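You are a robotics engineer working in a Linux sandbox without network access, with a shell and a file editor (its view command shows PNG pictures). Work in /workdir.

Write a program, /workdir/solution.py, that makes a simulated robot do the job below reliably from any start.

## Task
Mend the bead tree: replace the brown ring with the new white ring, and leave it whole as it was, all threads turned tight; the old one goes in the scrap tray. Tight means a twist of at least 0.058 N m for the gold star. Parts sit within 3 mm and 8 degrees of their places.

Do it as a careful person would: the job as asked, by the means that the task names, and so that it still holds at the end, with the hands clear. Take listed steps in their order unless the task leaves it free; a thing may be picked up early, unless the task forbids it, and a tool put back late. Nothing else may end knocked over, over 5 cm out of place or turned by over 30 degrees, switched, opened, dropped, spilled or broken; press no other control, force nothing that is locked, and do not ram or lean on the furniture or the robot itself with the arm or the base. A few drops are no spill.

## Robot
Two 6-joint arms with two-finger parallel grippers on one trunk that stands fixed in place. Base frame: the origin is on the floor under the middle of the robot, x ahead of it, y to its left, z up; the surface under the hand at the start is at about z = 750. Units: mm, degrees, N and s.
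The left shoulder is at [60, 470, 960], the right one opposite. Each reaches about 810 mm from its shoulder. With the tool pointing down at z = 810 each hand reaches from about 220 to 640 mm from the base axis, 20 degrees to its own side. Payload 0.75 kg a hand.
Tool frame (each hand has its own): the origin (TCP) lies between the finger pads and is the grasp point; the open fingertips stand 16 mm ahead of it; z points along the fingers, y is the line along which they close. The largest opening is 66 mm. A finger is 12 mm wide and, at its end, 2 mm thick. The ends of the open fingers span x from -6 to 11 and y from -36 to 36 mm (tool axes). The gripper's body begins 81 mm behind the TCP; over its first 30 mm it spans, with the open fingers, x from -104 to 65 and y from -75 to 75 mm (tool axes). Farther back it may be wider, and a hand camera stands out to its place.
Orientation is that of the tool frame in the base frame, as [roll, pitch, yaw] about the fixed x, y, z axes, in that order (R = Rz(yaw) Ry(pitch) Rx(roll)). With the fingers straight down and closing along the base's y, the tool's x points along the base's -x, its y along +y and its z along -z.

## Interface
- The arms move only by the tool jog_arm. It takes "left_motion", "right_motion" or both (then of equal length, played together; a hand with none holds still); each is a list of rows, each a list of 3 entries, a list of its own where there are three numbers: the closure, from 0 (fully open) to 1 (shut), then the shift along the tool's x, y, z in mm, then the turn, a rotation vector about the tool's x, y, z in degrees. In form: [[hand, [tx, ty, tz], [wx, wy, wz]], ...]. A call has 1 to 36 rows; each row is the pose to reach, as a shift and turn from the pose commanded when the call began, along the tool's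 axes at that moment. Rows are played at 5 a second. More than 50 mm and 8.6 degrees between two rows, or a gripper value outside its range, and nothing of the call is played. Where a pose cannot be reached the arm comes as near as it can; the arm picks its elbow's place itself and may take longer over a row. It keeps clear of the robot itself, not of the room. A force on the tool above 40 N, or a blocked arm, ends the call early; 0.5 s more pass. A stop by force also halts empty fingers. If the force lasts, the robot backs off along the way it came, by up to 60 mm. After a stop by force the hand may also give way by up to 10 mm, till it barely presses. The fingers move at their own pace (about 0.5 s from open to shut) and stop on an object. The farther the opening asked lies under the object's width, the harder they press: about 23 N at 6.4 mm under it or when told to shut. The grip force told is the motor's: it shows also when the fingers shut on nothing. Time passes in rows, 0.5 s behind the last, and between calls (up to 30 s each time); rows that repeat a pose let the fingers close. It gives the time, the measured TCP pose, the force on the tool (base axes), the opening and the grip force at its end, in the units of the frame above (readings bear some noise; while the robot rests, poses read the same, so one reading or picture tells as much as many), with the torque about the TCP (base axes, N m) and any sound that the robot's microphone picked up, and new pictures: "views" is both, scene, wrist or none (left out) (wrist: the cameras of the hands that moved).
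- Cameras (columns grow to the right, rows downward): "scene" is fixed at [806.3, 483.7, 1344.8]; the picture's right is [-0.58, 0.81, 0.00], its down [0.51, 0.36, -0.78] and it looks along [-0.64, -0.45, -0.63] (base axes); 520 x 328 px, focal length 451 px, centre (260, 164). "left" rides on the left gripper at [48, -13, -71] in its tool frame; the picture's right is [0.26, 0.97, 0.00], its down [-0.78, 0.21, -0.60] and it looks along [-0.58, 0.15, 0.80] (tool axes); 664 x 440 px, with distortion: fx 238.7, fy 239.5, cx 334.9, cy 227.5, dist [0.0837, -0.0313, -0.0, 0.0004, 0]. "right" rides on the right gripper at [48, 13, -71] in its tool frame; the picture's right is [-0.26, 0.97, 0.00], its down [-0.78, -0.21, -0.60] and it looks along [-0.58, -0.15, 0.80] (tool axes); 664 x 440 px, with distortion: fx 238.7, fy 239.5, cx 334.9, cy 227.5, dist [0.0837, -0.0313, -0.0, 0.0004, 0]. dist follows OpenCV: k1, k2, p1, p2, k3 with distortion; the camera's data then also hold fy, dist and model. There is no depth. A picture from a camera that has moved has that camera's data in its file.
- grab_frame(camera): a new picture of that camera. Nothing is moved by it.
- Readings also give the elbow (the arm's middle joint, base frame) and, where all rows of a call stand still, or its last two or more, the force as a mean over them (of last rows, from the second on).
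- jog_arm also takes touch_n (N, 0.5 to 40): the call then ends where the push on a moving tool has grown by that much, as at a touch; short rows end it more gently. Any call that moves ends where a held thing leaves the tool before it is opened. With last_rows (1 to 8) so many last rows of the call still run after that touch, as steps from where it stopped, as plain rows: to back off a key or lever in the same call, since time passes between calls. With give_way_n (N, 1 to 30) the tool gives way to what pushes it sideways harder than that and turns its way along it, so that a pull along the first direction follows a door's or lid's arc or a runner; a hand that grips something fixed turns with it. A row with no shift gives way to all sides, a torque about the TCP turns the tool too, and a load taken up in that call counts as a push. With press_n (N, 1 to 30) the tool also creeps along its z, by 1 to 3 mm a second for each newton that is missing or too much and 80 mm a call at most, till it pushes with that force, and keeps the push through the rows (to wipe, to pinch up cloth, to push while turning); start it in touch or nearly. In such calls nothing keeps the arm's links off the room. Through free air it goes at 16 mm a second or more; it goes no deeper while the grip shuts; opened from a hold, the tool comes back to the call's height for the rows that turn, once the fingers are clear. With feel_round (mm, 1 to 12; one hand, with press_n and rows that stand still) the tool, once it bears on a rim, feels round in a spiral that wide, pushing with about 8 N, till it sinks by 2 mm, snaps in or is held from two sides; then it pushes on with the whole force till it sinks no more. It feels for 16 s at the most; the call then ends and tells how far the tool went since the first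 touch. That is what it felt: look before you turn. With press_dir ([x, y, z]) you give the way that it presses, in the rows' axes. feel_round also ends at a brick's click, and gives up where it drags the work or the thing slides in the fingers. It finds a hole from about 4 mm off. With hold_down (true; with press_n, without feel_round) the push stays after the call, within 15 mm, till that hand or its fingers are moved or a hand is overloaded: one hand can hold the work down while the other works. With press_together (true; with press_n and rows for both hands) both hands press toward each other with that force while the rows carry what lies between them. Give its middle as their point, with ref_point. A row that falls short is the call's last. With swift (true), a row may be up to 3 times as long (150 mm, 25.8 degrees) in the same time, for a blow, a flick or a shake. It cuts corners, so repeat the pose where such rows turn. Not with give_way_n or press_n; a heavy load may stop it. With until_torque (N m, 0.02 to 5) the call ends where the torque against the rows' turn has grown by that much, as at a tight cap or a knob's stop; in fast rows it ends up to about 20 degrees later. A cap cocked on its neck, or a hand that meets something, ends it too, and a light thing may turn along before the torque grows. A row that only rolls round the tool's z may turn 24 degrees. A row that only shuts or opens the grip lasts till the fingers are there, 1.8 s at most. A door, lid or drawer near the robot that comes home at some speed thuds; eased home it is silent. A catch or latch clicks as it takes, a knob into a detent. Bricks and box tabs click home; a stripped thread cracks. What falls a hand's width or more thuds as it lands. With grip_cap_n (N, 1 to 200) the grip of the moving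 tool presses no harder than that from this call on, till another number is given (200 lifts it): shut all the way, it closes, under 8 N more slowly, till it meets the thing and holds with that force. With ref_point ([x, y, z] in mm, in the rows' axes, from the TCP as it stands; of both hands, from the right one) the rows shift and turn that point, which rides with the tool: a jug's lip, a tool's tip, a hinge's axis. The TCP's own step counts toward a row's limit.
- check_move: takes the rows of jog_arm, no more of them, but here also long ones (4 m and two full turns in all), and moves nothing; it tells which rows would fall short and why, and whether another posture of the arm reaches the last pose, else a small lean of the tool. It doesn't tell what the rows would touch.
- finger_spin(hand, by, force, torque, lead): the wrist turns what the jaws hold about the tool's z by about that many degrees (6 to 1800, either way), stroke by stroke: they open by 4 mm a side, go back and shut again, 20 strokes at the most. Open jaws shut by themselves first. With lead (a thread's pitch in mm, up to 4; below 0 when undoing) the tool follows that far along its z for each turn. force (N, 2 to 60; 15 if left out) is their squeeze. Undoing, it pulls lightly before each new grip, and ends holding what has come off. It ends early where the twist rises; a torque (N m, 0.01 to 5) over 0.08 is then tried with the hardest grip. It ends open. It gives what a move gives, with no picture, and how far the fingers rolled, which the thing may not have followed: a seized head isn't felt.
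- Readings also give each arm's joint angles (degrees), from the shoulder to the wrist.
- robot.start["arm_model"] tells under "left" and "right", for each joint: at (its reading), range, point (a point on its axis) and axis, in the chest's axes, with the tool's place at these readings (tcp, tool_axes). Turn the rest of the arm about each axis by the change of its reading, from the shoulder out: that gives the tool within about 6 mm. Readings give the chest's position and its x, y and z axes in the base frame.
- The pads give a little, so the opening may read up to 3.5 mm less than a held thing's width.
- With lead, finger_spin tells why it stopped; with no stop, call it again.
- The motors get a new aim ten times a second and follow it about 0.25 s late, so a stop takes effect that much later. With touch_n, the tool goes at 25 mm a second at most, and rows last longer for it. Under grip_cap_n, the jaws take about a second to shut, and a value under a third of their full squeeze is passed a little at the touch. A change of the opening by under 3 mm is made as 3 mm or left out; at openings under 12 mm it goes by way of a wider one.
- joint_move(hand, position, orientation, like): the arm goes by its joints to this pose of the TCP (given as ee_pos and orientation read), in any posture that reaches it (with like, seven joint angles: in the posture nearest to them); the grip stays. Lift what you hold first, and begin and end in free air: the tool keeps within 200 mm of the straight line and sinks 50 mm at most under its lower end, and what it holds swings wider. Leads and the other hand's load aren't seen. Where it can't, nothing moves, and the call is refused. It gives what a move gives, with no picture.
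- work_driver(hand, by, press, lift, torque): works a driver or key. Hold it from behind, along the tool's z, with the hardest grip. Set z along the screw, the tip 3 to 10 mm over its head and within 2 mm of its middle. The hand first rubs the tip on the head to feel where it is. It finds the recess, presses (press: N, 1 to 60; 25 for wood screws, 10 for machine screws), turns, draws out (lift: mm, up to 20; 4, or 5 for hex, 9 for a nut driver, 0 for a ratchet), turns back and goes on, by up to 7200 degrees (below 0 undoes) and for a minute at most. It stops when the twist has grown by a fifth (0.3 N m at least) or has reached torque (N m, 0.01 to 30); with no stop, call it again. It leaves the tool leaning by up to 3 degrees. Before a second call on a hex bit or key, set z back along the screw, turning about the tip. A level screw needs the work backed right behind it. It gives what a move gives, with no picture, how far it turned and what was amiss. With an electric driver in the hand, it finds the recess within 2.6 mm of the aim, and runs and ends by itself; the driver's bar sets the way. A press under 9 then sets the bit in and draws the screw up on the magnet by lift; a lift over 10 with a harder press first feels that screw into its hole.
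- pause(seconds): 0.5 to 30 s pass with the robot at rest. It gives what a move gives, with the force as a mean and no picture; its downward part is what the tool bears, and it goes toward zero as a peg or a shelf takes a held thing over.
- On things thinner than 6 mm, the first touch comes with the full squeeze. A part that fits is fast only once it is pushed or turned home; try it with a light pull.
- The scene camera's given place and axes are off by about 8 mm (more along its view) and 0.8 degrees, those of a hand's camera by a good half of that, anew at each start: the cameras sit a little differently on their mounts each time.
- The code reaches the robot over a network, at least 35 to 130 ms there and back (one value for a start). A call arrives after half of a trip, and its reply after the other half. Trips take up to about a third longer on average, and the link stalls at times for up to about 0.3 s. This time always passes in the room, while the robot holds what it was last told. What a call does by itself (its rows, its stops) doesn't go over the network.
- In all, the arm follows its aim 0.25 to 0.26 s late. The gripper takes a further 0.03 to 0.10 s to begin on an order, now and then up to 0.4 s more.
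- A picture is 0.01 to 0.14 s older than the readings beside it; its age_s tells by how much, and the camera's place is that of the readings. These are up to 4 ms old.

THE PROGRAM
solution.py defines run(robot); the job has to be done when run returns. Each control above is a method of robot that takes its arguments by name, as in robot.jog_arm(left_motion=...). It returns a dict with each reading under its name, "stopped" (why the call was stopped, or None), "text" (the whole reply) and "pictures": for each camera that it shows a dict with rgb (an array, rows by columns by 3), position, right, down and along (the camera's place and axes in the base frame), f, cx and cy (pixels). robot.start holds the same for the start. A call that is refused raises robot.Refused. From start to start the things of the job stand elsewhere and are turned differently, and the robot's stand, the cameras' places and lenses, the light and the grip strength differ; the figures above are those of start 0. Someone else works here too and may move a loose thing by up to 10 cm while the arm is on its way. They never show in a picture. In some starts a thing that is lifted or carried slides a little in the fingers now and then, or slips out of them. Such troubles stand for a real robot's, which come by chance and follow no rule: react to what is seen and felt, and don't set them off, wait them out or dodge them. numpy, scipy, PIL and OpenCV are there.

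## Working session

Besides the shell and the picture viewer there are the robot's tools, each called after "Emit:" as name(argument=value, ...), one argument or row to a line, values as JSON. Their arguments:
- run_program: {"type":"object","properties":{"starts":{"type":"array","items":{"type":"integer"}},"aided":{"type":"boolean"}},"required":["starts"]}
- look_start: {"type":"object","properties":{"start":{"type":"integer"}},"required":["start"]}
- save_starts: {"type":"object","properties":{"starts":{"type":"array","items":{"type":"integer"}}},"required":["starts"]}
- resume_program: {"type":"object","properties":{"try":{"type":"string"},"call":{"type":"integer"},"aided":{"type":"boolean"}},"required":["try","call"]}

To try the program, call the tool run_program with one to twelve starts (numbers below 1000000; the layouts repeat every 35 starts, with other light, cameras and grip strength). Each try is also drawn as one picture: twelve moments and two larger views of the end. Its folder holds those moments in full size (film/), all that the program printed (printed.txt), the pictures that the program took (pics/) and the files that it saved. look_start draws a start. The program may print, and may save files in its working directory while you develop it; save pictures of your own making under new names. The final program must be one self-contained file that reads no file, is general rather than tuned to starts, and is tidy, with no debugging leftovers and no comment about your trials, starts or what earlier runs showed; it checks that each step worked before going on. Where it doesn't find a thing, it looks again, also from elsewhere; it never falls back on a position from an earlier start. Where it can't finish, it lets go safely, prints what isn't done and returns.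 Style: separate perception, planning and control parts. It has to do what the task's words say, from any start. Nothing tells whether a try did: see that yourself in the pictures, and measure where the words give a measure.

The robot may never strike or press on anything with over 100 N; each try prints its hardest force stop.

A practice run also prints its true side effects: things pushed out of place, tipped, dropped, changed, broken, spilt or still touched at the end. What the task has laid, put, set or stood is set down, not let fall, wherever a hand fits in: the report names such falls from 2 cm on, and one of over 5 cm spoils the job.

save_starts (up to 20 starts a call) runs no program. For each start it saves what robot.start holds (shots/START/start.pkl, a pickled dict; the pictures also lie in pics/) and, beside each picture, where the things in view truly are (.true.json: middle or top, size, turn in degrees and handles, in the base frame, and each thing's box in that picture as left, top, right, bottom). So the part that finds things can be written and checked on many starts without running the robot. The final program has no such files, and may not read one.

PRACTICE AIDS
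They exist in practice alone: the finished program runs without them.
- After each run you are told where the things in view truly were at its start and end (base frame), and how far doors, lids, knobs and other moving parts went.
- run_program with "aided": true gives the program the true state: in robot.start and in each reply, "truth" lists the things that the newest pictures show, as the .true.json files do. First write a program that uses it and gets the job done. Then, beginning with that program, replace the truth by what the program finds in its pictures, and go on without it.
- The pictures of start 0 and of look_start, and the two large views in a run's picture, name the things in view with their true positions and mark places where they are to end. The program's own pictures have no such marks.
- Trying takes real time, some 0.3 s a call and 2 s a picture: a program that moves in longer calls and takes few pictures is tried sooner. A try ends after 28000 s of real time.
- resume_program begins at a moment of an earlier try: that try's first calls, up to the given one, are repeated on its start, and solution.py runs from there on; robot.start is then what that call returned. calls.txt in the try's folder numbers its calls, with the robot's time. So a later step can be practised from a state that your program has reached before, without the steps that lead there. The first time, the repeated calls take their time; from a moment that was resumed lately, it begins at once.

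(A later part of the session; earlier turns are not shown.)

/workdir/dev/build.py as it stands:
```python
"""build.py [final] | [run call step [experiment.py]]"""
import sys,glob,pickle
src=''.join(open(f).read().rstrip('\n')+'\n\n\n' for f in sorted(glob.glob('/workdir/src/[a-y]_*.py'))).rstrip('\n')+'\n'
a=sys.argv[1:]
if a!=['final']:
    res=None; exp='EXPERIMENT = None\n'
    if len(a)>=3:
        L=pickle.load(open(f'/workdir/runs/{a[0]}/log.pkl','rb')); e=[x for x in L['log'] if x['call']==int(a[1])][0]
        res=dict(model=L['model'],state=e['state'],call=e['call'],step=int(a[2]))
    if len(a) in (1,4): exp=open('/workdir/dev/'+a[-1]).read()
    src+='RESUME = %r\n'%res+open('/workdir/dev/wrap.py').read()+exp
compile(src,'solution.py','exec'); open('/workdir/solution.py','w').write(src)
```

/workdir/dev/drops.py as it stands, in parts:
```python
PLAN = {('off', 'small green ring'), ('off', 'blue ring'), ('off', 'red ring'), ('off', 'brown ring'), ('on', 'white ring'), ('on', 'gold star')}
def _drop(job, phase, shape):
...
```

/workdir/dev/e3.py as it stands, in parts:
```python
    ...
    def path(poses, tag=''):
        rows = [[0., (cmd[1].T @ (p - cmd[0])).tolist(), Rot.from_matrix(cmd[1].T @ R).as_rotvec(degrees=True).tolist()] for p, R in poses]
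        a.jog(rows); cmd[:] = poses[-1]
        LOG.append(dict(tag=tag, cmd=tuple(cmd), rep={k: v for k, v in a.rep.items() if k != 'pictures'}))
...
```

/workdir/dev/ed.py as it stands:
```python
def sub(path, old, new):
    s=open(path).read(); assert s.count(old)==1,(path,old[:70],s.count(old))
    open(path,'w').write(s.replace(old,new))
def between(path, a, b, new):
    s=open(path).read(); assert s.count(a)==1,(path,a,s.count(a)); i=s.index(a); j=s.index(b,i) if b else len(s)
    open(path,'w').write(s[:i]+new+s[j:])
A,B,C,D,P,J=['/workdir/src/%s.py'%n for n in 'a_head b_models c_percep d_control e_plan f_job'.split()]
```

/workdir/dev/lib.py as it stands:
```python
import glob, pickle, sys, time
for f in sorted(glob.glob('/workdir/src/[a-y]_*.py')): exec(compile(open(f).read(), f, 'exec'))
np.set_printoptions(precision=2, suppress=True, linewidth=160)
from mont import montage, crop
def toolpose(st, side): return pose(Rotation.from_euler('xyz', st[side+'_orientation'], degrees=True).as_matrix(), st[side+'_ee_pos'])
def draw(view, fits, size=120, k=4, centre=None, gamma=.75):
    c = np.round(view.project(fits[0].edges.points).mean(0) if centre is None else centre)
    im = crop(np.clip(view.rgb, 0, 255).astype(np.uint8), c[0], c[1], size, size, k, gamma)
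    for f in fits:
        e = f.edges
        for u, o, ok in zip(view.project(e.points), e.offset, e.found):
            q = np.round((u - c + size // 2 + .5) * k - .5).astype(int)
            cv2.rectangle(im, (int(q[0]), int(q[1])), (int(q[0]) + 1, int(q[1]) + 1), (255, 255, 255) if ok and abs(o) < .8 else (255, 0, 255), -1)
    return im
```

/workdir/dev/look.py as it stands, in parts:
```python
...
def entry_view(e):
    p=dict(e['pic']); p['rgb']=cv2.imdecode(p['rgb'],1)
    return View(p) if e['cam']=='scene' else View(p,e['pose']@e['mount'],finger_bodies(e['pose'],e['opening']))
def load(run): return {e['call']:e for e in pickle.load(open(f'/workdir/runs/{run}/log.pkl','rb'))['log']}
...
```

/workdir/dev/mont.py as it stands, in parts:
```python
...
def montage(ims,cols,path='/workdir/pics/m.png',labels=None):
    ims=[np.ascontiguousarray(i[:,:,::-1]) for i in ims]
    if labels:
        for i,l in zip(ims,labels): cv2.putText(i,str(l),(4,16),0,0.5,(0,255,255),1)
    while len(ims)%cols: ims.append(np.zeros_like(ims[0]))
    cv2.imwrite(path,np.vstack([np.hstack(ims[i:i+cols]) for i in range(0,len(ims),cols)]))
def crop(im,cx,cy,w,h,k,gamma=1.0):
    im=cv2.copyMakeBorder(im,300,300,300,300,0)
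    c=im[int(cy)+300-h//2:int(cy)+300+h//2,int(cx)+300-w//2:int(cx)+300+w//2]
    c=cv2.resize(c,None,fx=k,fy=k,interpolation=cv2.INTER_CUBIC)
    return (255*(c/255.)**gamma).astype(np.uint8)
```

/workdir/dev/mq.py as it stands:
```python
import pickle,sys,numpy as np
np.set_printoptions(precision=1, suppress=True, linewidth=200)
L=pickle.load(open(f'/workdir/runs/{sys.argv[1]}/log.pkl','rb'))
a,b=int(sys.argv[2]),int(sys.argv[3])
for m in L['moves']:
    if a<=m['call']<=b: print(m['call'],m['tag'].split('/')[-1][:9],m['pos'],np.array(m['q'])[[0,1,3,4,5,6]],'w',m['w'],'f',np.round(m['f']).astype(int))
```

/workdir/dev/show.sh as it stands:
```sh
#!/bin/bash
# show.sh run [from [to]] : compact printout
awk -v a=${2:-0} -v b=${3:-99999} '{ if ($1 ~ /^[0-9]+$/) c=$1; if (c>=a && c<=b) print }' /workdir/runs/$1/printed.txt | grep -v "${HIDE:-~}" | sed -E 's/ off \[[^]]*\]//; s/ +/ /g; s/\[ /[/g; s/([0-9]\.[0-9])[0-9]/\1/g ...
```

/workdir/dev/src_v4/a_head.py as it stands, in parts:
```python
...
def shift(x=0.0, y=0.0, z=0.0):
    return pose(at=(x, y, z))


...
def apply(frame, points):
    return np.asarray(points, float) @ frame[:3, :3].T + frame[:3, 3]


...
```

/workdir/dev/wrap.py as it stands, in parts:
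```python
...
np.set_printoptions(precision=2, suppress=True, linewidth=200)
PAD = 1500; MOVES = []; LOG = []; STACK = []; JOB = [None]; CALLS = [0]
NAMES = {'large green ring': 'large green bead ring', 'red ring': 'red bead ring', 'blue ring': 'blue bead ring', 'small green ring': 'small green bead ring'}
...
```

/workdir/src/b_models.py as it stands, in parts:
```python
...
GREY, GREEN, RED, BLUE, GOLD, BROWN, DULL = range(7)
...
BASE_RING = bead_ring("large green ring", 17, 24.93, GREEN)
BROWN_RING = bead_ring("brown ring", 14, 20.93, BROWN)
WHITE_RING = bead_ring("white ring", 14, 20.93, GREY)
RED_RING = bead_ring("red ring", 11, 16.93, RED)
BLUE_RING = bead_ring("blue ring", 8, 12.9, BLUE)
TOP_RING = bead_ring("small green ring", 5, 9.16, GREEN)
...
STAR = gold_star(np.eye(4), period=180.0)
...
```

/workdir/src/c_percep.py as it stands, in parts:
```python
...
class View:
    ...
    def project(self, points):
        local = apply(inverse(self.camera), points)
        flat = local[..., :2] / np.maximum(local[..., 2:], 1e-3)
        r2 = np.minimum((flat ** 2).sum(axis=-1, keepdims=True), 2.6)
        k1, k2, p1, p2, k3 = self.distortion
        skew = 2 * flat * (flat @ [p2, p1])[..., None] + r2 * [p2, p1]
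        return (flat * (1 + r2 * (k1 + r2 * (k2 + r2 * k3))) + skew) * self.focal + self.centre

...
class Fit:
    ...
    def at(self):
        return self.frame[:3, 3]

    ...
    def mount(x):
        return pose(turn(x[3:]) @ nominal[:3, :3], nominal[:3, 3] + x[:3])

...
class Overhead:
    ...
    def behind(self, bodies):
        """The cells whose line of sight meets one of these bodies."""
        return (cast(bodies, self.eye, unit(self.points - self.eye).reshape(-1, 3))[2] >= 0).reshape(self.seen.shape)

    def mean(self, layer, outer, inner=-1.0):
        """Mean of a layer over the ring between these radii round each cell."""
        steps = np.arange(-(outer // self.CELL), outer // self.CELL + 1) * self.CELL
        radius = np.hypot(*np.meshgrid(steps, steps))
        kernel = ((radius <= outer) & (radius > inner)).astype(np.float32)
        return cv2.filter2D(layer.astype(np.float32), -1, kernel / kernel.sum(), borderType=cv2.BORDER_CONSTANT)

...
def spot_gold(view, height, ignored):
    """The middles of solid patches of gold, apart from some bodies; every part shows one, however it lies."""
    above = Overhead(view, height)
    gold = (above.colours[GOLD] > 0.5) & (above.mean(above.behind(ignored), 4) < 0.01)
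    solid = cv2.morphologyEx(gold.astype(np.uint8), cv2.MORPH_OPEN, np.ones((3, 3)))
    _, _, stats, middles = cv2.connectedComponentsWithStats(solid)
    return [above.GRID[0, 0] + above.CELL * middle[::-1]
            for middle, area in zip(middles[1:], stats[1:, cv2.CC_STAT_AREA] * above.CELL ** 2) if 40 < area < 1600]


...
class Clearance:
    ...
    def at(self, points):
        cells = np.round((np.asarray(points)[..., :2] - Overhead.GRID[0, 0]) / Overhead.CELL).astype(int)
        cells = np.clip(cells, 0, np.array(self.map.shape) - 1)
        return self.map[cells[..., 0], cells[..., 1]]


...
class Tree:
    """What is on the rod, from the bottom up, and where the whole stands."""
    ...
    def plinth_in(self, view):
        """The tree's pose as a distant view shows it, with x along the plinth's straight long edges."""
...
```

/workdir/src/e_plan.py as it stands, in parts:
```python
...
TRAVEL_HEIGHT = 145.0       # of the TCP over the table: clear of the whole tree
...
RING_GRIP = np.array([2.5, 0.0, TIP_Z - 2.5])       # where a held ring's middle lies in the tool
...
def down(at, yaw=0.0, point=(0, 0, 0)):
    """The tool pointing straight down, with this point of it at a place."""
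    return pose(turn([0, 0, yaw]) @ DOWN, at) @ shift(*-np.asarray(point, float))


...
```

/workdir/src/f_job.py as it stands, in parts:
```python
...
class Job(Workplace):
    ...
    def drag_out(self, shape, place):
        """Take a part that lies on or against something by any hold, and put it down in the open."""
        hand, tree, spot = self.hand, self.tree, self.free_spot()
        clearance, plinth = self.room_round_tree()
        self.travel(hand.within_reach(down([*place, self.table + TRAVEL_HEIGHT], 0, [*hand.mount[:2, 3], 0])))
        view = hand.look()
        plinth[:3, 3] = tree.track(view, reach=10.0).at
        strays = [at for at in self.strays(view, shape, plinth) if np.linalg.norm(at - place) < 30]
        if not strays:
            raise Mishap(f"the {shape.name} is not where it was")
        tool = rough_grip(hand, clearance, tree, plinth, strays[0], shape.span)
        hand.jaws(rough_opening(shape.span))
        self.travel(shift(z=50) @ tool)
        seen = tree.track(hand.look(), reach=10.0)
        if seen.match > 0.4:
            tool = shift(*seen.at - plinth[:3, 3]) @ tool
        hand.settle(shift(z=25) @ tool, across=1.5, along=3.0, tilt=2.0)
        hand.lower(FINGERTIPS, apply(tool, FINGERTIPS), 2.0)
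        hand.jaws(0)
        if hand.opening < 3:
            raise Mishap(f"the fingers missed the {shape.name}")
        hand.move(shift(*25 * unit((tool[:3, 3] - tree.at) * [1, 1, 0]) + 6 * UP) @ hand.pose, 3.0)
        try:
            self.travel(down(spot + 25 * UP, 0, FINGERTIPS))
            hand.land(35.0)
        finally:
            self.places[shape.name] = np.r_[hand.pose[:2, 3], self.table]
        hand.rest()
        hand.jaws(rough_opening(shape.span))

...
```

View /workdir/pics/m.png

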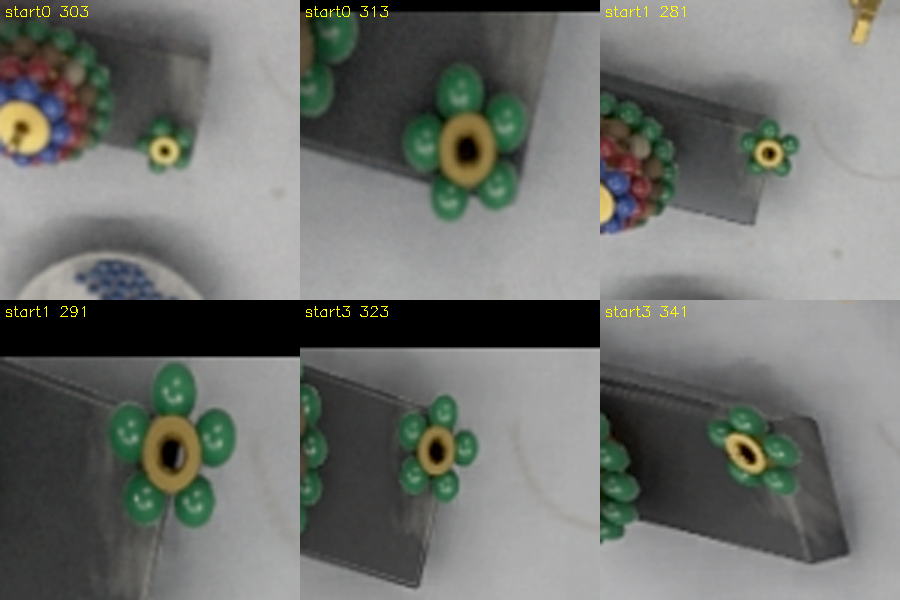

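```bash
cd /workdir && cat > /tmp/e4.py <<'E'
exec(open('/workdir/dev/ed.py').read())
sub(C,"""    gold = (above.colours[GOLD] > 0.5) & (above.mean(above.behind(ignored), 4) < 0.01)
    solid = cv2.morphologyEx(gold.astype(np.uint8), cv2.MORPH_OPEN, np.ones((3, 3)))
    _, _, stats, middles = cv2.connectedComponentsWithStats(solid)
""","""    gold = above.colours[GOLD] * (above.mean(above.behind(ignored), 4) < 0.01)
    _, _, stats, middles = cv2.connectedComponentsWithStats((above.mean(gold, 5) > 0.45).astype(np.uint8))
""")
sub(J,"""down([*place, self.table + TRAVEL_HEIGHT], 0, [*hand.mount[:2, 3], 0])))""","""down([*place, self.table + TRAVEL_HEIGHT], 0, [15, 0, 0])))""")
E
python3 /tmp/e4.py; cat > dev/t_gold.py <<'E'
import sys,glob; sys.path.insert(0,'/workdir/dev')
from look import *
from multiprocessing import Pool
SH={s.name:s for s in (BASE_RING,BROWN_RING,WHITE_RING,RED_RING,BLUE_RING,TOP_RING,STAR)}
PARTS=('white ring','brown ring','red bead ring','blue bead ring','small green bead ring','gold star')
def one(run):
    out=[]
    for c,e in load(run).items():
        if e['cam']=='scene' or e['pose'][2,3]<885 or c<17 or not e['truth'] or e['state']['load'] or not ('find_loose' in e['tag'] or 'drag_out' in e['tag']): continue
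        v=entry_view(e); T=[t for t in e['truth'] if 'centre' in t and t['name'] in PARTS]
        t=Tree(); t.frame=np.array(e['state']['frame']); t.parts=[(SH[n],np.array(p)) for n,p in e['state']['parts']]
        pl=t.plinth_in(v); g=spot_gold(v,e['state']['table']+18,[(s,shift(*pl[:3,3]-t.at)@f) for s,f in t.bodies])
        P=[x for x in e['truth'] if 'plinth' in x['name']]
        if not P: continue
        loose=[x for x in T if 15<np.linalg.norm(np.array(x['centre'][:2])-P[0]['centre'][:2])]
        for p in g:
            if np.linalg.norm(p-t.at[:2])<130 and all(np.linalg.norm(p-x['centre'][:2])>28 for x in loose): out.append(('false',run,c,p.round(),(p-t.at[:2]).round()))
        for x in loose:
            if np.linalg.norm(np.array(x['centre'][:2])-t.at[:2])<130:
                out.append(('hit',) if any(np.linalg.norm(p-x['centre'][:2])<28 for p in g) else ('miss',run,c,x['name'],v.project(np.array(x['centre'])).round()))
    return out
if __name__=='__main__':
    runs=[r.split('/')[-1] for r in sorted(glob.glob('/workdir/runs/03[3456]_*'))]
    R=sum(Pool(4).map(one,runs),[]); print(sum(r[0]=='hit' for r in R),'hits'); [print(r) for r in [r for r in R if r[0]!='hit'][:40]]
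E
python3 dev/t_gold.py; python3 - <<'E'
import sys; sys.path.insert(0,'/workdir/dev')
from look import *
L=load('036_start17'); ims=[]; labs=[]
for c in [c for c in L if 405<=c<=445]:
    e=L[c]; t=[t for t in e['truth'] if 'brown' in t['name']]
    if e['cam']!='scene' and t and e['state']['load']: 
        v=entry_view(e); u=v.project(np.array(t[0]['centre'])); ims.append(crop(np.clip(v.rgb,0,255).astype(np.uint8),u[0],u[1],160,160,2,.75)); labs.append('%d t%d'%(c,t[0]['tilt']))
montage(ims[:4],4,labels=labs[:4])
E
```

```text
343 hits
('miss', '034_start11', 537, 'gold star', array([211., -67.]))
('miss', '034_start12', 349, 'gold star', array([315., -44.]))
('miss', '034_start13', 448, 'gold star', array([247., -33.]))
('miss', '034_start16', 396, 'gold star', array([203., -87.]))
('miss', '034_start5', 460, 'gold star', array([235., -35.]))
('miss', '034_start6', 415, 'gold star', array([246., -51.]))
('miss', '034_start8', 299, 'gold star', array([261., -87.]))
('false', '035_start0', 76, array([507., 115.]), array([ 17., -61.]))
('miss', '035_start0', 76, 'white ring', array([288., 100.]))
('false', '035_start0', 80, array([488., 109.]), array([ -3., -67.]))
('miss', '035_start0', 80, 'white ring', array([285.,  29.]))
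('false', '035_start0', 84, array([508., 134.]), array([ 17., -41.]))
('false', '035_start0', 84, array([524., 132.]), array([ 34., -44.]))
('false', '035_start0', 86, array([536., 157.]), array([ 45., -18.]))
('false', '035_start0', 88, array([507.,  79.]), array([ 16., -97.]))
('false', '035_start0', 90, array([533., 157.]), array([ 42., -19.]))
('miss', '035_start0', 92, 'white ring', array([206., 164.]))
('false', '035_start0', 94, array([540., 172.]), array([49., -3.]))
('false', '035_start0', 94, array([562., 189.]), array([71., 13.]))
('miss', '035_start0', 94, 'white ring', array([400., 223.]))
('miss', '035_start0', 96, 'white ring', array([178., -60.]))
('false', '035_start0', 102, array([567., 191.]), array([77., 15.]))
('miss', '035_start0', 102, 'white ring', array([404., 238.]))
('miss', '035_start3', 121, 'white ring', array([228., 191.]))
('miss', '035_start3', 123, 'white ring', array([426., 240.]))
('miss', '035_start3', 125, 'white ring', array([224., -40.]))
('miss', '035_start3', 131, 'white ring', array([424., 257.]))
('miss', '036_start1', 195, 'gold star', array([ 409., -127.]))
('miss', '036_start1', 212, 'gold star', array([ 411., -123.]))
('miss', '036_start1', 227, 'gold star', array([ 409., -107.]))
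('miss', '036_start1', 242, 'gold star', array([ 412., -108.]))
('miss', '036_start1', 259, 'gold star', array([ 413., -116.]))
('miss', '036_start1', 274, 'gold star', array([ 413., -114.]))
('miss', '036_start1', 291, 'gold star', array([ 412., -114.]))
('miss', '036_start17', 261, 'gold star', array([ 426., -153.]))
('miss', '036_start17', 304, 'gold star', array([200., -50.]))
('miss', '036_start17', 427, 'gold star', array([393., -51.]))
('miss', '036_start17', 473, 'gold star', array([294., -31.]))
('miss', '036_start17', 556, 'gold star', array([293.,  -7.]))
('miss', '036_start17', 671, 'gold star', array([203., -54.]))
```

View /workdir/pics/m.png

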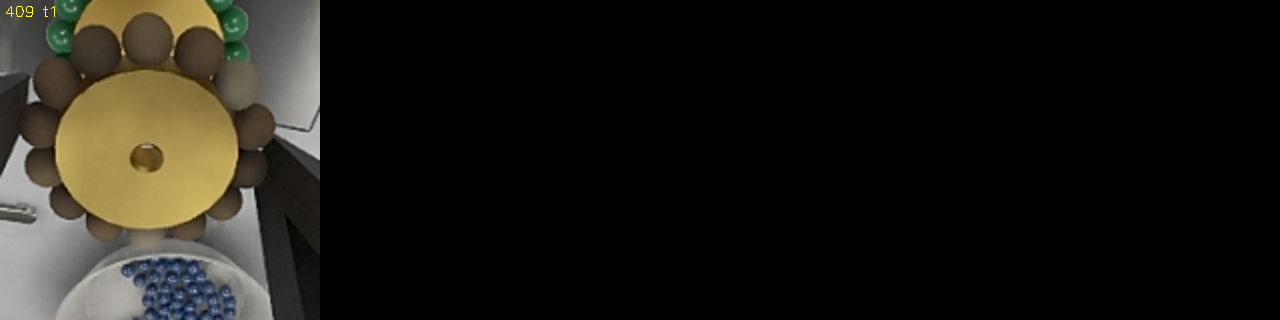

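```bash
cd /workdir && python3 - <<'E'
import sys; sys.path.insert(0,'/workdir/dev')
from look import *
L=load('036_start17'); ims=[]; labs=[]
for c in [c for c in L if 405<=c<=470]:
    e=L[c]; t=[t for t in e['truth'] if 'brown' in t['name']]
    if e['cam']!='scene' and t and e['state']['load']: 
        v=entry_view(e); u=v.project(apply(e['pose'],RING_GRIP)); ims.append(crop(np.clip(v.rgb,0,255).astype(np.uint8),u[0],u[1],160,160,2,.75)); labs.append('%d t%d'%(c,t[0]['tilt']))
montage(ims[:4],4,labels=labs[:4])
E
python3 dev/build.py drops.py
```

```text
(no output)
```

View /workdir/pics/m.png

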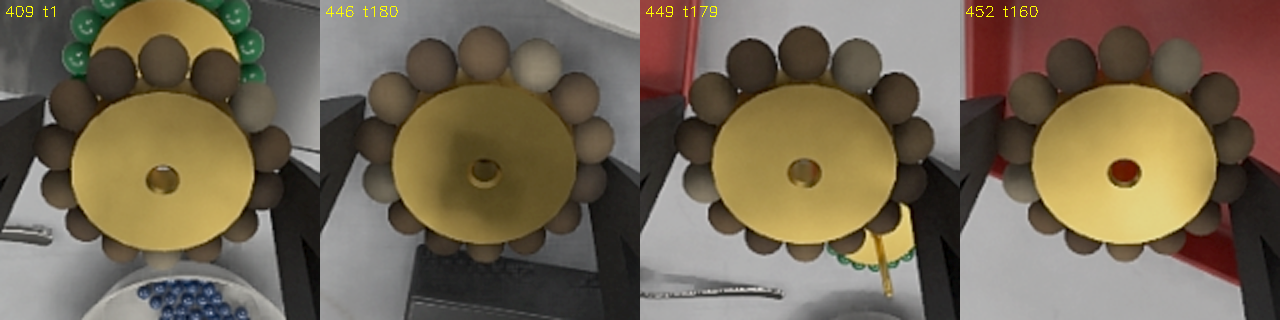

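```bash
cd /workdir && sed -i "s/('on', 'gold star')}/('on', 'gold star'), ('off', 'gold star')}/" dev/drops.py && sed -i "s/PAD = 1500/PAD = 2000/" dev/wrap.py && python3 dev/build.py drops.py
```

```text
(no output)
```

Emit:
run_program(
  starts=[0,18,19,15],
  aided=true,
)

```text
start 0: the program ran to its end; ended at 1217 s after 713 calls; force stops 0; side effects: none; picture: runs/037_start0/film.png
truly, at the start (base frame, mm): large green bead ring middle [490.0, 170.0, 788.0], turned -90.0 degrees; white ring middle [407.0, 318.0, 754.0], turned 30.0 degrees; red bead ring middle [490.0, 170.0, 806.0], turned -90.0 degrees; blue bead ring middle [490.0, 170.0, 815.0], turned -90.0 degrees; small green bead ring middle [490.0, 170.0, 824.0], turned -90.0 degrees; gold star middle [490.0, 170.0, 845.0], turned -90.0 degrees; brown ring middle [490.0, 170.0, 797.0], turned -90.0 degrees; scrap tray top [402.0, 128.0, 754.0], turned -95.0 degrees; scrap tray middle [402.0, 128.0, 760.0], turned -95.0 degrees; black marble plinth middle [490.0, 170.0, 793.0], turned -90.0 degrees; bead spoon middle [585.0, 80.0, 757.0], turned -85.0 degrees; tare key middle [594.0, 409.0, 768.0], slid to -0.0 (shut 0.0, open 2.0); bead sorting dish middle [620.0, 220.0, 763.0], turned -90.0 degrees; zip bag with fine gold chain middle [639.0, -158.0, 751.0], turned -90.0 degrees; steel weighing cup middle [660.0, 325.0, 770.0], turned -90.0 degrees; big-eye needle middle [734.0, 33.0, 860.0], turned -120.0 degrees
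truly, at the end (base frame, mm): large green bead ring middle [481.0, 172.0, 788.0], turned -89.0 degrees; white ring middle [468.0, 255.0, 765.0], turned 32.0 degrees; red bead ring middle [559.0, 332.0, 754.0], turned -169.0 degrees; blue bead ring middle [415.0, 398.0, 754.0], turned -166.0 degrees; small green bead ring middle [494.0, 367.0, 754.0], turned 77.0 degrees; gold star middle [493.0, 303.0, 766.0], turned -2.0 degrees; brown ring middle [404.0, 148.0, 758.0], turned -109.0 degrees; scrap tray top [406.0, 148.0, 754.0], turned -96.0 degrees; scrap tray middle [406.0, 148.0, 760.0], turned -96.0 degrees; black marble plinth middle [480.0, 172.0, 793.0], turned -89.0 degrees; navy gift box lid middle [610.0, -335.0, 777.0], turned -90.0 degrees; navy gift box middle [610.0, -335.0, 765.0], turned -90.0 degrees; gram scale middle [648.0, 450.0, 761.0], turned -90.0 degrees; steel weighing cup middle [660.0, 325.0, 770.0], turned -90.0 degrees; bead sorting dish middle [623.0, 218.0, 763.0], turned -91.0 degrees
truly, parts that move: tare key slides from 0 (shut) to 2 (open) mm: -0 at the start, -0 to -0 on the way, -0 at the end
] 
 706 1202   FOUND square [557.36 333.29 750.43] white r [468, 255, 765] y32 t30 | black m [480, 172, 793] y-89 t0
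 706 1202   take_from_table:white ring
 710 1209      ~ fit_loose white ring 0.39 [569.44 338.3  731.16] [-5.93  4.41] 
Trying again: the white ring is not where it was
Giving up: it went wrong too often. Not done: putting on the white ring, putting on the red ring, putting on the blue ring, putting on the small green ring, screwing the gold star on tight, sliding the tree back.

start 18: the program ran to its end; ended at 1090 s after 618 calls; force stops 0; side effects: none; picture: runs/037_start18/film.png
truly, at the start (base frame, mm): large green bead ring middle [390.0, 20.0, 788.0], turned -90.0 degrees; white ring middle [273.0, 118.0, 754.0], turned -18.0 degrees; red bead ring middle [390.0, 20.0, 806.0], turned -90.0 degrees; blue bead ring middle [390.0, 20.0, 815.0], turned -90.0 degrees; small green bead ring middle [390.0, 20.0, 824.0], turned -90.0 degrees; gold star middle [390.0, 20.0, 845.0], turned -90.0 degrees; brown ring middle [390.0, 20.0, 797.0], turned -90.0 degrees; scrap tray top [310.0, -130.0, 754.0], turned -90.0 degrees; scrap tray middle [310.0, -130.0, 760.0], turned -90.0 degrees; black marble plinth middle [390.0, 20.0, 793.0], turned -90.0 degrees; bead spoon middle [485.0, -70.0, 757.0], turned -85.0 degrees; big-eye needle middle [634.0, -117.0, 860.0], turned -120.0 degrees; pearl stringing needle middle [642.0, -111.0, 831.0], turned -120.0 degrees; bead sorting dish middle [520.0, 70.0, 763.0], turned -90.0 degrees; zip bag with silver chain middle [597.0, -173.0, 752.0], turned -90.0 degrees; zip bag with fine gold chain middle [539.0, -308.0, 751.0], turned -90.0 degrees
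truly, at the end (base frame, mm): large green bead ring middle [399.0, 22.0, 788.0], turned -80.0 degrees; white ring middle [273.0, 118.0, 754.0], turned -18.0 degrees; red bead ring middle [399.0, 22.0, 806.0], turned -80.0 degrees; blue bead ring middle [212.0, -50.0, 754.0], turned -36.0 degrees; small green bead ring middle [427.0, 175.0, 754.0], turned 173.0 degrees; gold star middle [348.0, 154.0, 766.0], turned -175.0 degrees; brown ring middle [399.0, 22.0, 797.0], turned -80.0 degrees; scrap tray top [310.0, -130.0, 754.0], turned -90.0 degrees; tare key middle [494.0, 259.0, 768.0], slid to -0.0 (shut 0.0, open 2.0); navy gift box lid middle [510.0, -485.0, 777.0], turned -90.0 degrees; navy gift box middle [510.0, -485.0, 765.0], turned -90.0 degrees; gram scale middle [548.0, 300.0, 761.0], turned -90.0 degrees; zip bag with fine gold chain middle [539.0, -308.0, 751.0], turned -90.0 degrees; scrap tray middle [310.0, -130.0, 760.0], turned -90.0 degrees; zip bag with fine gold chain mouth middle [583.0, -306.0, 751.0], turned to -0.0 degrees (shut -60.0, open 60.0); steel weighing cup middle [560.0, 175.0, 770.0], turned -90.0 degrees
truly, parts that move: tare key slides from 0 (shut) to 2 (open) mm: -0 at the start, -0 to -0 on the way, -0 at the end; zip bag with fine gold chain mouth turns from -60 (shut) to 60 (open) degrees: -0 at the start, -0 to -0 on the way, -0 at the end
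~ fit_loose blue ring 0.89 [207.02 -60.25 747.68] [-0.23 -0.49] 
 615 1080      ~ fit_loose blue ring 0.52 [207.24 -60.31 749.1 ] [ 0.65 -0.37] 
Trying again: the blue ring is not where it was
Giving up: it went wrong too often. Not done: taking off the blue ring, taking off the red ring, putting the brown ring in the scrap tray, putting on the white ring, putting on the red ring, putting on the blue ring, putting on the small green ring, screwing the gold star on tight, sliding the tree back.

start 19: the program ran to its end; ended at 537 s after 292 calls; force stops 0; side effects: none; picture: runs/037_start19/film.png
truly, at the start (base frame, mm): large green bead ring middle [340.0, 120.0, 788.0], turned -90.0 degrees; white ring middle [233.0, 151.0, 754.0], turned -165.0 degrees; red bead ring middle [340.0, 120.0, 806.0], turned -90.0 degrees; blue bead ring middle [340.0, 120.0, 815.0], turned -90.0 degrees; small green bead ring middle [340.0, 120.0, 824.0], turned -90.0 degrees; gold star middle [340.0, 120.0, 845.0], turned -90.0 degrees; brown ring middle [340.0, 120.0, 797.0], turned -90.0 degrees; scrap tray top [260.0, -30.0, 754.0], turned -90.0 degrees; scrap tray middle [260.0, -30.0, 760.0], turned -90.0 degrees; bead spoon middle [435.0, 30.0, 757.0], turned -85.0 degrees; big-eye needle middle [584.0, -17.0, 860.0], turned -120.0 degrees; black marble plinth middle [340.0, 120.0, 793.0], turned -90.0 degrees; pearl stringing needle middle [592.0, -11.0, 831.0], turned -120.0 degrees; tare key middle [444.0, 359.0, 768.0], slid to -0.0 (shut 0.0, open 2.0); zip bag with silver chain middle [547.0, -73.0, 752.0], turned -90.0 degrees; bead sorting dish middle [470.0, 170.0, 763.0], turned -90.0 degrees
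truly, at the end (base frame, mm): large green bead ring middle [345.0, 112.0, 788.0], turned -94.0 degrees; white ring middle [233.0, 151.0, 754.0], turned -165.0 degrees; red bead ring middle [345.0, 112.0, 806.0], turned -91.0 degrees; blue bead ring middle [345.0, 112.0, 815.0], turned -91.0 degrees; small green bead ring middle [345.0, 112.0, 824.0], turned -91.0 degrees; gold star middle [287.0, 227.0, 762.0], turned -5.0 degrees; brown ring middle [345.0, 112.0, 797.0], turned -91.0 degrees; scrap tray top [260.0, -30.0, 754.0], turned -90.0 degrees; navy gift box lid middle [460.0, -385.0, 777.0], turned -90.0 degrees; navy gift box middle [460.0, -385.0, 765.0], turned -90.0 degrees; gram scale middle [498.0, 400.0, 761.0], turned -90.0 degrees; steel weighing cup middle [510.0, 275.0, 770.0], turned -90.0 degrees; bead sorting dish middle [470.0, 170.0, 763.0], turned -90.0 degrees; black marble plinth middle [345.0, 112.0, 793.0], turned -90.0 degrees; zip bag with silver clasps mouth middle [578.0, -320.0, 751.0], turned to -0.1 degrees (shut -60.0, open 60.0); red bead pot lid middle [635.0, 450.0, 805.0], turned -90.0 degrees
truly, parts that move: tare key slides from 0 (shut) to 2 (open) mm: -0 at the start, -0 to -0 on the way, -0 at the end; zip bag with silver clasps mouth turns from -60 (shut) to 60 (open) degrees: -0.1 at the start, -0.1 to -0.1 on the way, -0.1 at the end
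 -1.31] 
 289  530      ~ fit_loose tipped 0.40 [287.93 223.44 744.34] [-2.14  1.16] 
Trying again: the gold star is not where it was
Giving up: it went wrong too often. Not done: taking off the gold star, taking off the small green ring, taking off the blue ring, taking off the red ring, putting the brown ring in the scrap tray, putting on the white ring, putting on the red ring, putting on the blue ring, putting on the small green ring, screwing the gold star on tight, sliding the tree back.

start 15: the program ran to its end; ended at 1230 s after 711 calls; force stops 0; side effects: tree foot was pushed out of place; tree foot is still touched; picture: runs/037_start15/film.png
truly, at the start (base frame, mm): large green bead ring middle [440.0, 20.0, 788.0], turned -90.0 degrees; white ring middle [371.0, 129.0, 754.0], turned 152.0 degrees; red bead ring middle [440.0, 20.0, 806.0], turned -90.0 degrees; blue bead ring middle [440.0, 20.0, 815.0], turned -90.0 degrees; small green bead ring middle [440.0, 20.0, 824.0], turned -90.0 degrees; gold star middle [440.0, 20.0, 845.0], turned -90.0 degrees; brown ring middle [440.0, 20.0, 797.0], turned -90.0 degrees; scrap tray top [360.0, -130.0, 754.0], turned -90.0 degrees; scrap tray middle [360.0, -130.0, 760.0], turned -90.0 degrees; black marble plinth middle [440.0, 20.0, 793.0], turned -90.0 degrees; bead spoon middle [535.0, -70.0, 757.0], turned -85.0 degrees; tare key middle [544.0, 259.0, 768.0], slid to -0.0 (shut 0.0, open 2.0); big-eye needle middle [684.0, -117.0, 860.0], turned -120.0 degrees; bead sorting dish middle [570.0, 70.0, 763.0], turned -90.0 degrees; zip bag with fine gold chain middle [589.0, -308.0, 751.0], turned -90.0 degrees; steel weighing cup middle [610.0, 175.0, 770.0],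 turned -90.0 degrees
truly, at the end (base frame, mm): large green bead ring middle [200.0, 244.0, 769.0], turned 129.0 degrees; white ring middle [347.0, 143.0, 754.0], turned -178.0 degrees; red bead ring middle [514.0, 221.0, 770.0], turned -111.0 degrees; blue bead ring middle [425.0, 258.0, 754.0], turned 141.0 degrees; gold star middle [380.0, 225.0, 766.0], turned -50.0 degrees; brown ring middle [195.0, 244.0, 776.0], turned 113.0 degrees; scrap tray top [360.0, -130.0, 754.0], turned -90.0 degrees; yellow polishing cloth middle [373.0, 558.0, 751.0], its own corners [[280.0, 647.0, 751.0], [284.0, 470.0, 752.0], [461.0, 472.0, 753.0], [457.0, 649.0, 751.0]], 100% lying open; black marble plinth middle [198.0, 244.0, 772.0], turned -26.0 degrees; navy gift box lid middle [560.0, -485.0, 777.0], turned -90.0 degrees; tare key middle [544.0, 259.0, 768.0], slid to -0.0 (shut 0.0, open 2.0); scrap tray middle [360.0, -130.0, 760.0], turned -90.0 degrees; display board middle [550.0, 500.0, 750.0], turned -86.0 degrees; navy gift box middle [560.0, -485.0, 765.0], turned -90.0 degrees; gram scale middle [598.0, 300.0, 761.0], turned -90.0 degrees; zip bag with fine gold chain middle [589.0, -308.0, 751.0], turned -90.0 degrees
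truly, parts that move: tare key slides from 0 (shut) to 2 (open) mm: -0 at the start, -0 to -0 on the way, -0 at the end; zip bag with fine gold chain mouth turns from -60 (shut) to 60 (open) degrees: -0 at the start, -0 to -0 on the way, -0 at the end
225         ~ survey  0.22 [189.45 231.46 775.29] [ 1.85 -8.74] 0.4 0.1 0.0
 709 1225      survey False [202.77 223.43 791.32] lean [ 7.    4.57 -0.08] off [ 0.11 -0.08 -0.18 -0.21] black m [198, 244, 772] y-26 t34
Giving up: the tree is not to be found. Not done: taking off the red ring, putting the brown ring in the scrap tray, putting on the white ring, putting on the red ring, putting on the blue ring, putting on the small green ring, screwing the gold star on tight, sliding the tree back.
```

```bash
cd /workdir; for s in 0 18 19 15; do echo "== $s"; W=130 dev/show.sh 037_start$s | grep -E "DROP|FOUND None|rough|Trying|stand_up|STOP.*left the|Giving|Error" | grep -v "again: dropped" | head -40; done
```

```text
== 0
 155 259 DROP star [-26.1 34.2]
 164 275 FOUND None [458.4 210.0 746.3] star [458, 206, 767] y-14 t6 | plinth [491, 171, 793] y-90 t0
 174 299 rough [457.0 211.0] tips [449.1 212.4 748.3] yaw -10 plinth [492.1 176.4 784.3] -90
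 252 428 DROP small green ring [28.6 25.7]
 319 539 DROP blue ring [10.7 47.5]
 330 558 FOUND None [496.6 227. 746.7] blue ri [497, 224, 774] y-104 t0 | plinth [489, 173, 793] y-90 t0
 340 577 rough [499.9 228.6] tips [499.9 228.6 767.5] yaw 80 plinth [489.7 176.4 784.5] -90
 430 724 DROP red ring [-9.1 39.9]
 441 743 FOUND None [478.4 221.4 746.2] red rin [475, 215, 785] y-70 t38 | plinth [489, 172, 793] y-93 t0
 451 764 rough [477. 222.] tips [477. 222. 767.5] yaw 100 plinth [488.6 176.4 784.5] 87
 547 920 DROP brown ring [-27.0 27.2]
 617 1039 DROP white ring [-10.4 63.9]
Trying again: the white ring is not where it was
Trying again: the white ring is not where it was
Trying again: the white ring is not where it was
Trying again: the white ring is not where it was
Trying again: the white ring is not where it was
Trying again: the white ring is not where it was
Trying again: the white ring is not where it was
Giving up: it went wrong too often. Not done: putting on the white ring, putting on the red ring, putting on the blue ring, puttin
== 18
 147 255 DROP star [-6.3 -35.6]
 157 272 FOUND None [392.7 -52.6 745.6] star [396, -41, 774] y32 t104 | plinth [390, 19, 793] y-89 t0
 167 298 rough [393.8 -48.7] tips [393.8 -40.7 768.5] yaw 90 plinth [388.9 12.0 785.2] 88
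 237 414 stand_up
 338 605 DROP small green ring [14.5 -45.4]
 349 625 FOUND None [408.6 -33.5 746.1] small g [410, -22, 774] y-99 t0 | plinth [394, 22, 793] y-85 t0
 359 645 rough [408.5 -29.7] tips [408.5 -31.7 768.8] yaw 90 plinth [391.5 14.2 785.5] -87
 460 807 DROP blue ring [-24.5 27.0]
Trying again: the hand does not sink
Trying again: the blue ring is not where it was
Trying again: the blue ring is not where it was
Trying again: the blue ring is not where it was
Trying again: the blue ring is not where it was
Trying again: the blue ring is not where it was
Trying again: the blue ring is not where it was
Giving up: it went wrong too often. Not done: taking off the blue ring, taking off the red ring, putting the brown ring in the scr
== 19
 156 258 DROP star [-2.2 38.6]
 165 274 FOUND None [337.9 152.4 744.6 ] star [335, 154, 786] y29 t0 | plinth [340, 119, 793] y-89 t0
 175 299 rough [337.0 152.7] tips [337.0 152.7 765.7] yaw 90 plinth [339.5 114.5 782.7] -88
Trying again: the star is not where it was
Trying again: the star is not where it was
Trying again: the star is not where it was
Trying again: the star is not where it was
Trying again: the star is not where it was
Trying again: the star is not where it was
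Trying again: the star is not where it was
Giving up: it went wrong too often. Not done: taking off the star, taking off the small green ring, taking off the blue ring, taki
== 15
 200 326 DROP star [-28.9 43.6]
Trying again: the fingers missed the star
 264 434 stand_up
 384 645 DROP small green ring [34.1 48.2]
 449 763 DROP blue ring [-8.8 46.7]
 460 782 FOUND None [418.2 100.8 752.3] blue ri [425, 110, 774] y-115 t0 | plinth [435, 62, 793] y-92 t0
 470 803 rough [423.7 103.2] tips [423.7 103.2 773.3] yaw 100 plinth [430.6 54.1 790.3] 82
 568 959 DROP red ring [-1.0 47.7]
 579 978 FOUND None [417.6 101.7 752.4] red rin [423, 109, 774] y-93 t0 | plinth [428, 62, 793] y-88 t0
 589 1000 rough [420.4 103.3 ] tips [420.4 103.3 773.2] yaw -80 plinth [422.1 55.1 790.2] 87
 616 1042 STOP stopped in row 8 (left hand): the held thing left the tool; the commanded pose is now the measured one q [40. 10. 0
Trying again: stopped in row 8 (left hand): the held thing left the tool; the commanded pose is now the measured one
 637 1084 FOUND None [343.1 124.1 752.8] red rin [514, 221, 770] y-111 t90 | plinth [198, 244, 772] y-26 t35
Giving up: the tree is not to be found. Not done: taking off the red ring, putting the brown ring in the scrap tray, putting on th
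```

```bash
cd /workdir && HIDE=xx W=140 dev/show.sh 037_start15 585 620 | grep -v "~ survey"; python3 dev/mq.py 037_start15 604 616 | cut -c1-120; echo; HIDE=xx W=140 dev/show.sh 037_start0 625 645 | grep -v "~ survey"; echo; HIDE=xx W=140 dev/show.sh 037_start18 468 545 | grep -v "~ survey" | head -30;  echo; HIDE=xx W=140 dev/show.sh 037_start19 195 232 | grep -v "~ survey" | head -36
```

```text
 587 995 plinth heading 87 shifted [-11.8 42.2 -0.4 ]
 589 1000 ~ track 0.8 [422.1 55.1 790.2] [0. 0.] 0.8 0.9 0.0
 589 1000 rough [420.4 103.3 ] tips [420.4 103.3 773.2] yaw -80 plinth [422.1 55.1 790.2] 87
 593 1008 ~ track 0.8 [424.4 54.2 789.8] [0. -0.] 0.8 0.8 0.9
 611 1030 lowered True felt [0.5 -0.2]
 616 1042 STOP stopped in row 8 (left hand): the held thing left the tool; the commanded pose is now the measured one q [40. 10. 0. 120. 11.
Trying again: stopped in row 8 (left hand): the held thing left the tool; the commanded pose is now the measured one
 616 1044 recover
 619 1048 set_aside:red ring
604 lower [424.0, 98.3, 801.2] [ 42.9  41.3  78.    8.4  56.6 -41.4] w 62.9 f [-1  2  4]
605 lower [423.8, 98.6, 799.7] [ 42.9  41.5  78.    8.4  56.4 -41.4] w 62.9 f [-2  2  4]
606 lower [423.9, 98.4, 798.5] [ 42.9  41.6  78.    8.5  56.3 -41.4] w 62.9 f [-1  1  3]
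607 lower [424.0, 98.1, 796.2] [ 42.9  41.9  78.1   8.5  56.  -41.4] w 62.9 f [-1  1  3]
608 lower [423.4, 98.9, 792.6] [ 42.9  42.3  78.1   8.5  55.9 -41.4] w 62.9 f [-4  4  2]
609 lower [422.3, 98.1, 790.6] [ 42.9  42.5  78.1   9.1  55.8 -41.4] w 62.9 f [-4  3  3]
610 lower [422.3, 98.1, 790.4] [ 42.9  42.5  78.1   9.1  55.8 -41.4] w 62.9 f [-4  2  4]
611 lower [422.2, 99.5, 787.1] [ 42.9  42.9  78.1   8.7  55.8 -41.4] w 62.9 f [-8  8  3]
612 drag_out: [422.7, 99.7, 787.1] [ 42.8  42.9  78.    8.7  55.8 -41.4] w 43.9 f [-7  4  3]
613 drag_out: [419.7, 123.7, 787.4] [ 41.   40.   83.6   9.1  53.7 -43.9] w 43.8 f [ 11 -11  -8]
614 drag_out: [416.4, 127.3, 886.2] [ 40.9  31.   78.8   7.8  68.6 -41.6] w 42.9 f [  0  -1 -11]
615 drag_out: [315.1, 229.7, 896.8] [ 39.1   4.4 117.7   9.   54.4  34.2] w 42.8 f [ 8 -8 -6]
616 drag_out: [319.6, 222.3, 854.1] [ 39.5   9.9 120.4  10.8  44.8  32.2] w 0.0 f [ 3 -1 -4]

 625 1050 ~survey True [482.0 178.9 784.4] lean [2.8 -2.0 -0.0] plinth [480, 172, 793] y-89 t0
 625 1050 find_loose:white ring
 628 1056 ~ fit_loose white ring 0.4 [469.6 261.7 734.7] [0.5 7.2] 
 628 1056 ~ fit_loose white ring 0.6 [572.2 347.7 716.1] [10.2 5.0] 
 628 1056 FOUND square [556.4 336.8 750.4] white r [468, 255, 765] y32 t30 | plinth [480, 172, 793] y-89 t0
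 628 1056 take_from_table:white ring
 632 1064 ~ fit_loose white ring 0.3 [568.7 336.7 734.6] [-3.4 4.8] 
Trying again: the white ring is not where it was
 632 1064 recover
 634 1068 put_on:white ring
 638 1075 ~survey True [481.9 178.8 784.4] lean [2.7 -2.0 -0.0] plinth [480, 172, 793] y-89 t0
 638 1075 find_loose:white ring
 641 1081 ~ fit_loose white ring 0.7 [570.4 333.4 688.2 ] [12. -0.8] 
 641 1081 FOUND square [557.6 333.0 750.4] white r [468, 255, 765] y32 t30 | plinth [480, 172, 793] y-89 t0
 641 1081 take_from_table:white ring
 645 1088 ~ fit_loose white ring 0.3 [568.0 338.9 734.5] [-3.0 -1.2] 
Trying again: the white ring is not where it was
 645 1088 recover

 469 822 spot [364. 212. 745.7]
 469 822 find_loose:blue ring
 485 856 ~ fit_loose blue ring 0.8 [206.5 -62.8 740.6] [-0.6 -0.1] 
 485 856 FOUND square [206.1 -62.6 750.2] blue ri [213, -55, 754] y-34 t0 | plinth [399, 22, 793] y-81 t0
 485 856 take_from_table:blue ring
 489 863 ~ fit_loose blue ring 0.8 [208.3 -64.7 747.9] [-0.3 -0.4] 
 491 867 ~ fit_loose blue ring 0.7 [208.6 -64.6 748.9] [0.3 -0.4] 
 493 870 ~ fit_loose blue ring 0.5 [208.9 -64.5 748.9] [0.3 -0.5] 
Trying again: the hand does not sink
 535 921 recover
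 536 921 NOTE [('left hand out of reach, approached as far as the arm can', "row 1 (row 1: the arm would meet the robot's body; short by 14.
 537 925 set_aside:blue ring
 540 931 spot [364. 212. 745.7]
 540 931 find_loose:blue ring
 542 936 ~ fit_loose blue ring 0.8 [205.4 -58.2 740.6] [-0.7 0.2] 
 542 936 FOUND square [205.1 -58.0 750.2] blue ri [212, -50, 754] y-36 t0 | plinth [399, 22, 793] y-81 t0
 542 936 take_from_table:blue ring

 210 353 lowered False felt [1.2 0.1 ]
 212 356 find_loose:star
 215 363 ~ fit_loose star 0.2 [241.2 141.5 744.3] [-1.1 -0.8] 
 215 363 ~ fit_loose fallen 0.3 [226.3 143.7 774.0] [-0.4 -0.1] 
 215 363 ~ fit_loose tipped 0.2 [222.3 133.5 744.3] [-0.6 -0.5] 
 215 363 ~ fit_loose tipped 0.3 [228.4 134.9 744.3] [2.2 1.8] 
 215 363 ~ fit_loose star 0.7 [274.9 223.5 744.3] [-0.5 -1.5] 
 215 363 ~ fit_loose fallen 0.3 [295.0 222.2 742.6] [0.0 0.0] 
 215 363 ~ fit_loose tipped 0.7 [288.2 222.1 744.3] [-0.1 -0.3] 
 215 363 ~ fit_loose tipped 0.6 [281.9 222.0 744.3] [0.0 0.7 ] 
 215 363 ~ fit_loose star 0.4 [352.2 579.0 744.3] [-7.2 1.4] 
 215 363 ~ fit_loose fallen 0.4 [352.6 584.8 746.4] [-1.6 -0.1] 
 215 363 ~ fit_loose tipped 0.5 [350.1 580.9 744.3] [0.1 -2.0] 
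 215 363 ~ fit_loose tipped 0.3 [349.8 580.9 744.3] [-1.4 -0.5 ] 
 215 363 ~ fit_loose star 0.4 [189.1 577.8 744.3] [0.9 1.4] 
 215 363 ~ fit_loose fallen 0.3 [189.7 572.7 756.6] [-2.3 0.9] 
 215 363 ~ fit_loose tipped 0.3 [187.7 576.4 744.3] [3.6 1.8] 
 215 363 ~ fit_loose tipped 0.2 [189.4 567.1 744.3] [-1.6 0.8] 
 215 363 FOUND square [288.2 222.1 744.3] star [287, 227, 762] y-5 t72 | plinth [345, 112, 793] y-90 t0
 215 363 take_from_table:star
 219 376 ~ fit_loose tipped 0.5 [287.3 223.6 744.3] [-1.4 -2.9] 
 221 380 ~ fit_loose tipped 0.4 [287.7 223.8 744.3] [-2. -2.2] 
Trying again: the star is not where it was
 221 380 recover
 223 384 set_aside:star
 225 388 spot [300. 288. 744.3]
 225 388 find_loose:star
 227 391 ~ fit_loose star 0.4 [228.5 135.3 744.3] [1.2 2.8] 
 227 391 ~ fit_loose fallen 0.3 [229.4 140.9 767.9 ] [-0.6 0.6] 
 227 391 ~ fit_loose tipped 0.3 [228.2 148.5 744.3] [-1.4 0.1 ] 
 227 391 ~ fit_loose tipped 0.4 [227.4 134.6 744.3] [0.4 1.2] 
 227 391 ~ fit_loose star 0.7 [274.6 222.8 744.3] [0.3 -1.5] 
 227 391 ~ fit_loose fallen 0.3 [294.4 221.7 741.8] [0.4 0.1] 
 227 391 ~ fit_loose tipped 0.8 [288.8 221.8 744.3] [-2.4 -1.0] 
 227 391 ~ fit_loose tipped 0.6 [281.9 221.8 744.3] [0.6 -0.1] 
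 227 391 ~ fit_loose star 0.3 [188.0 576.5 744.3] [0.8 0.6] 
```

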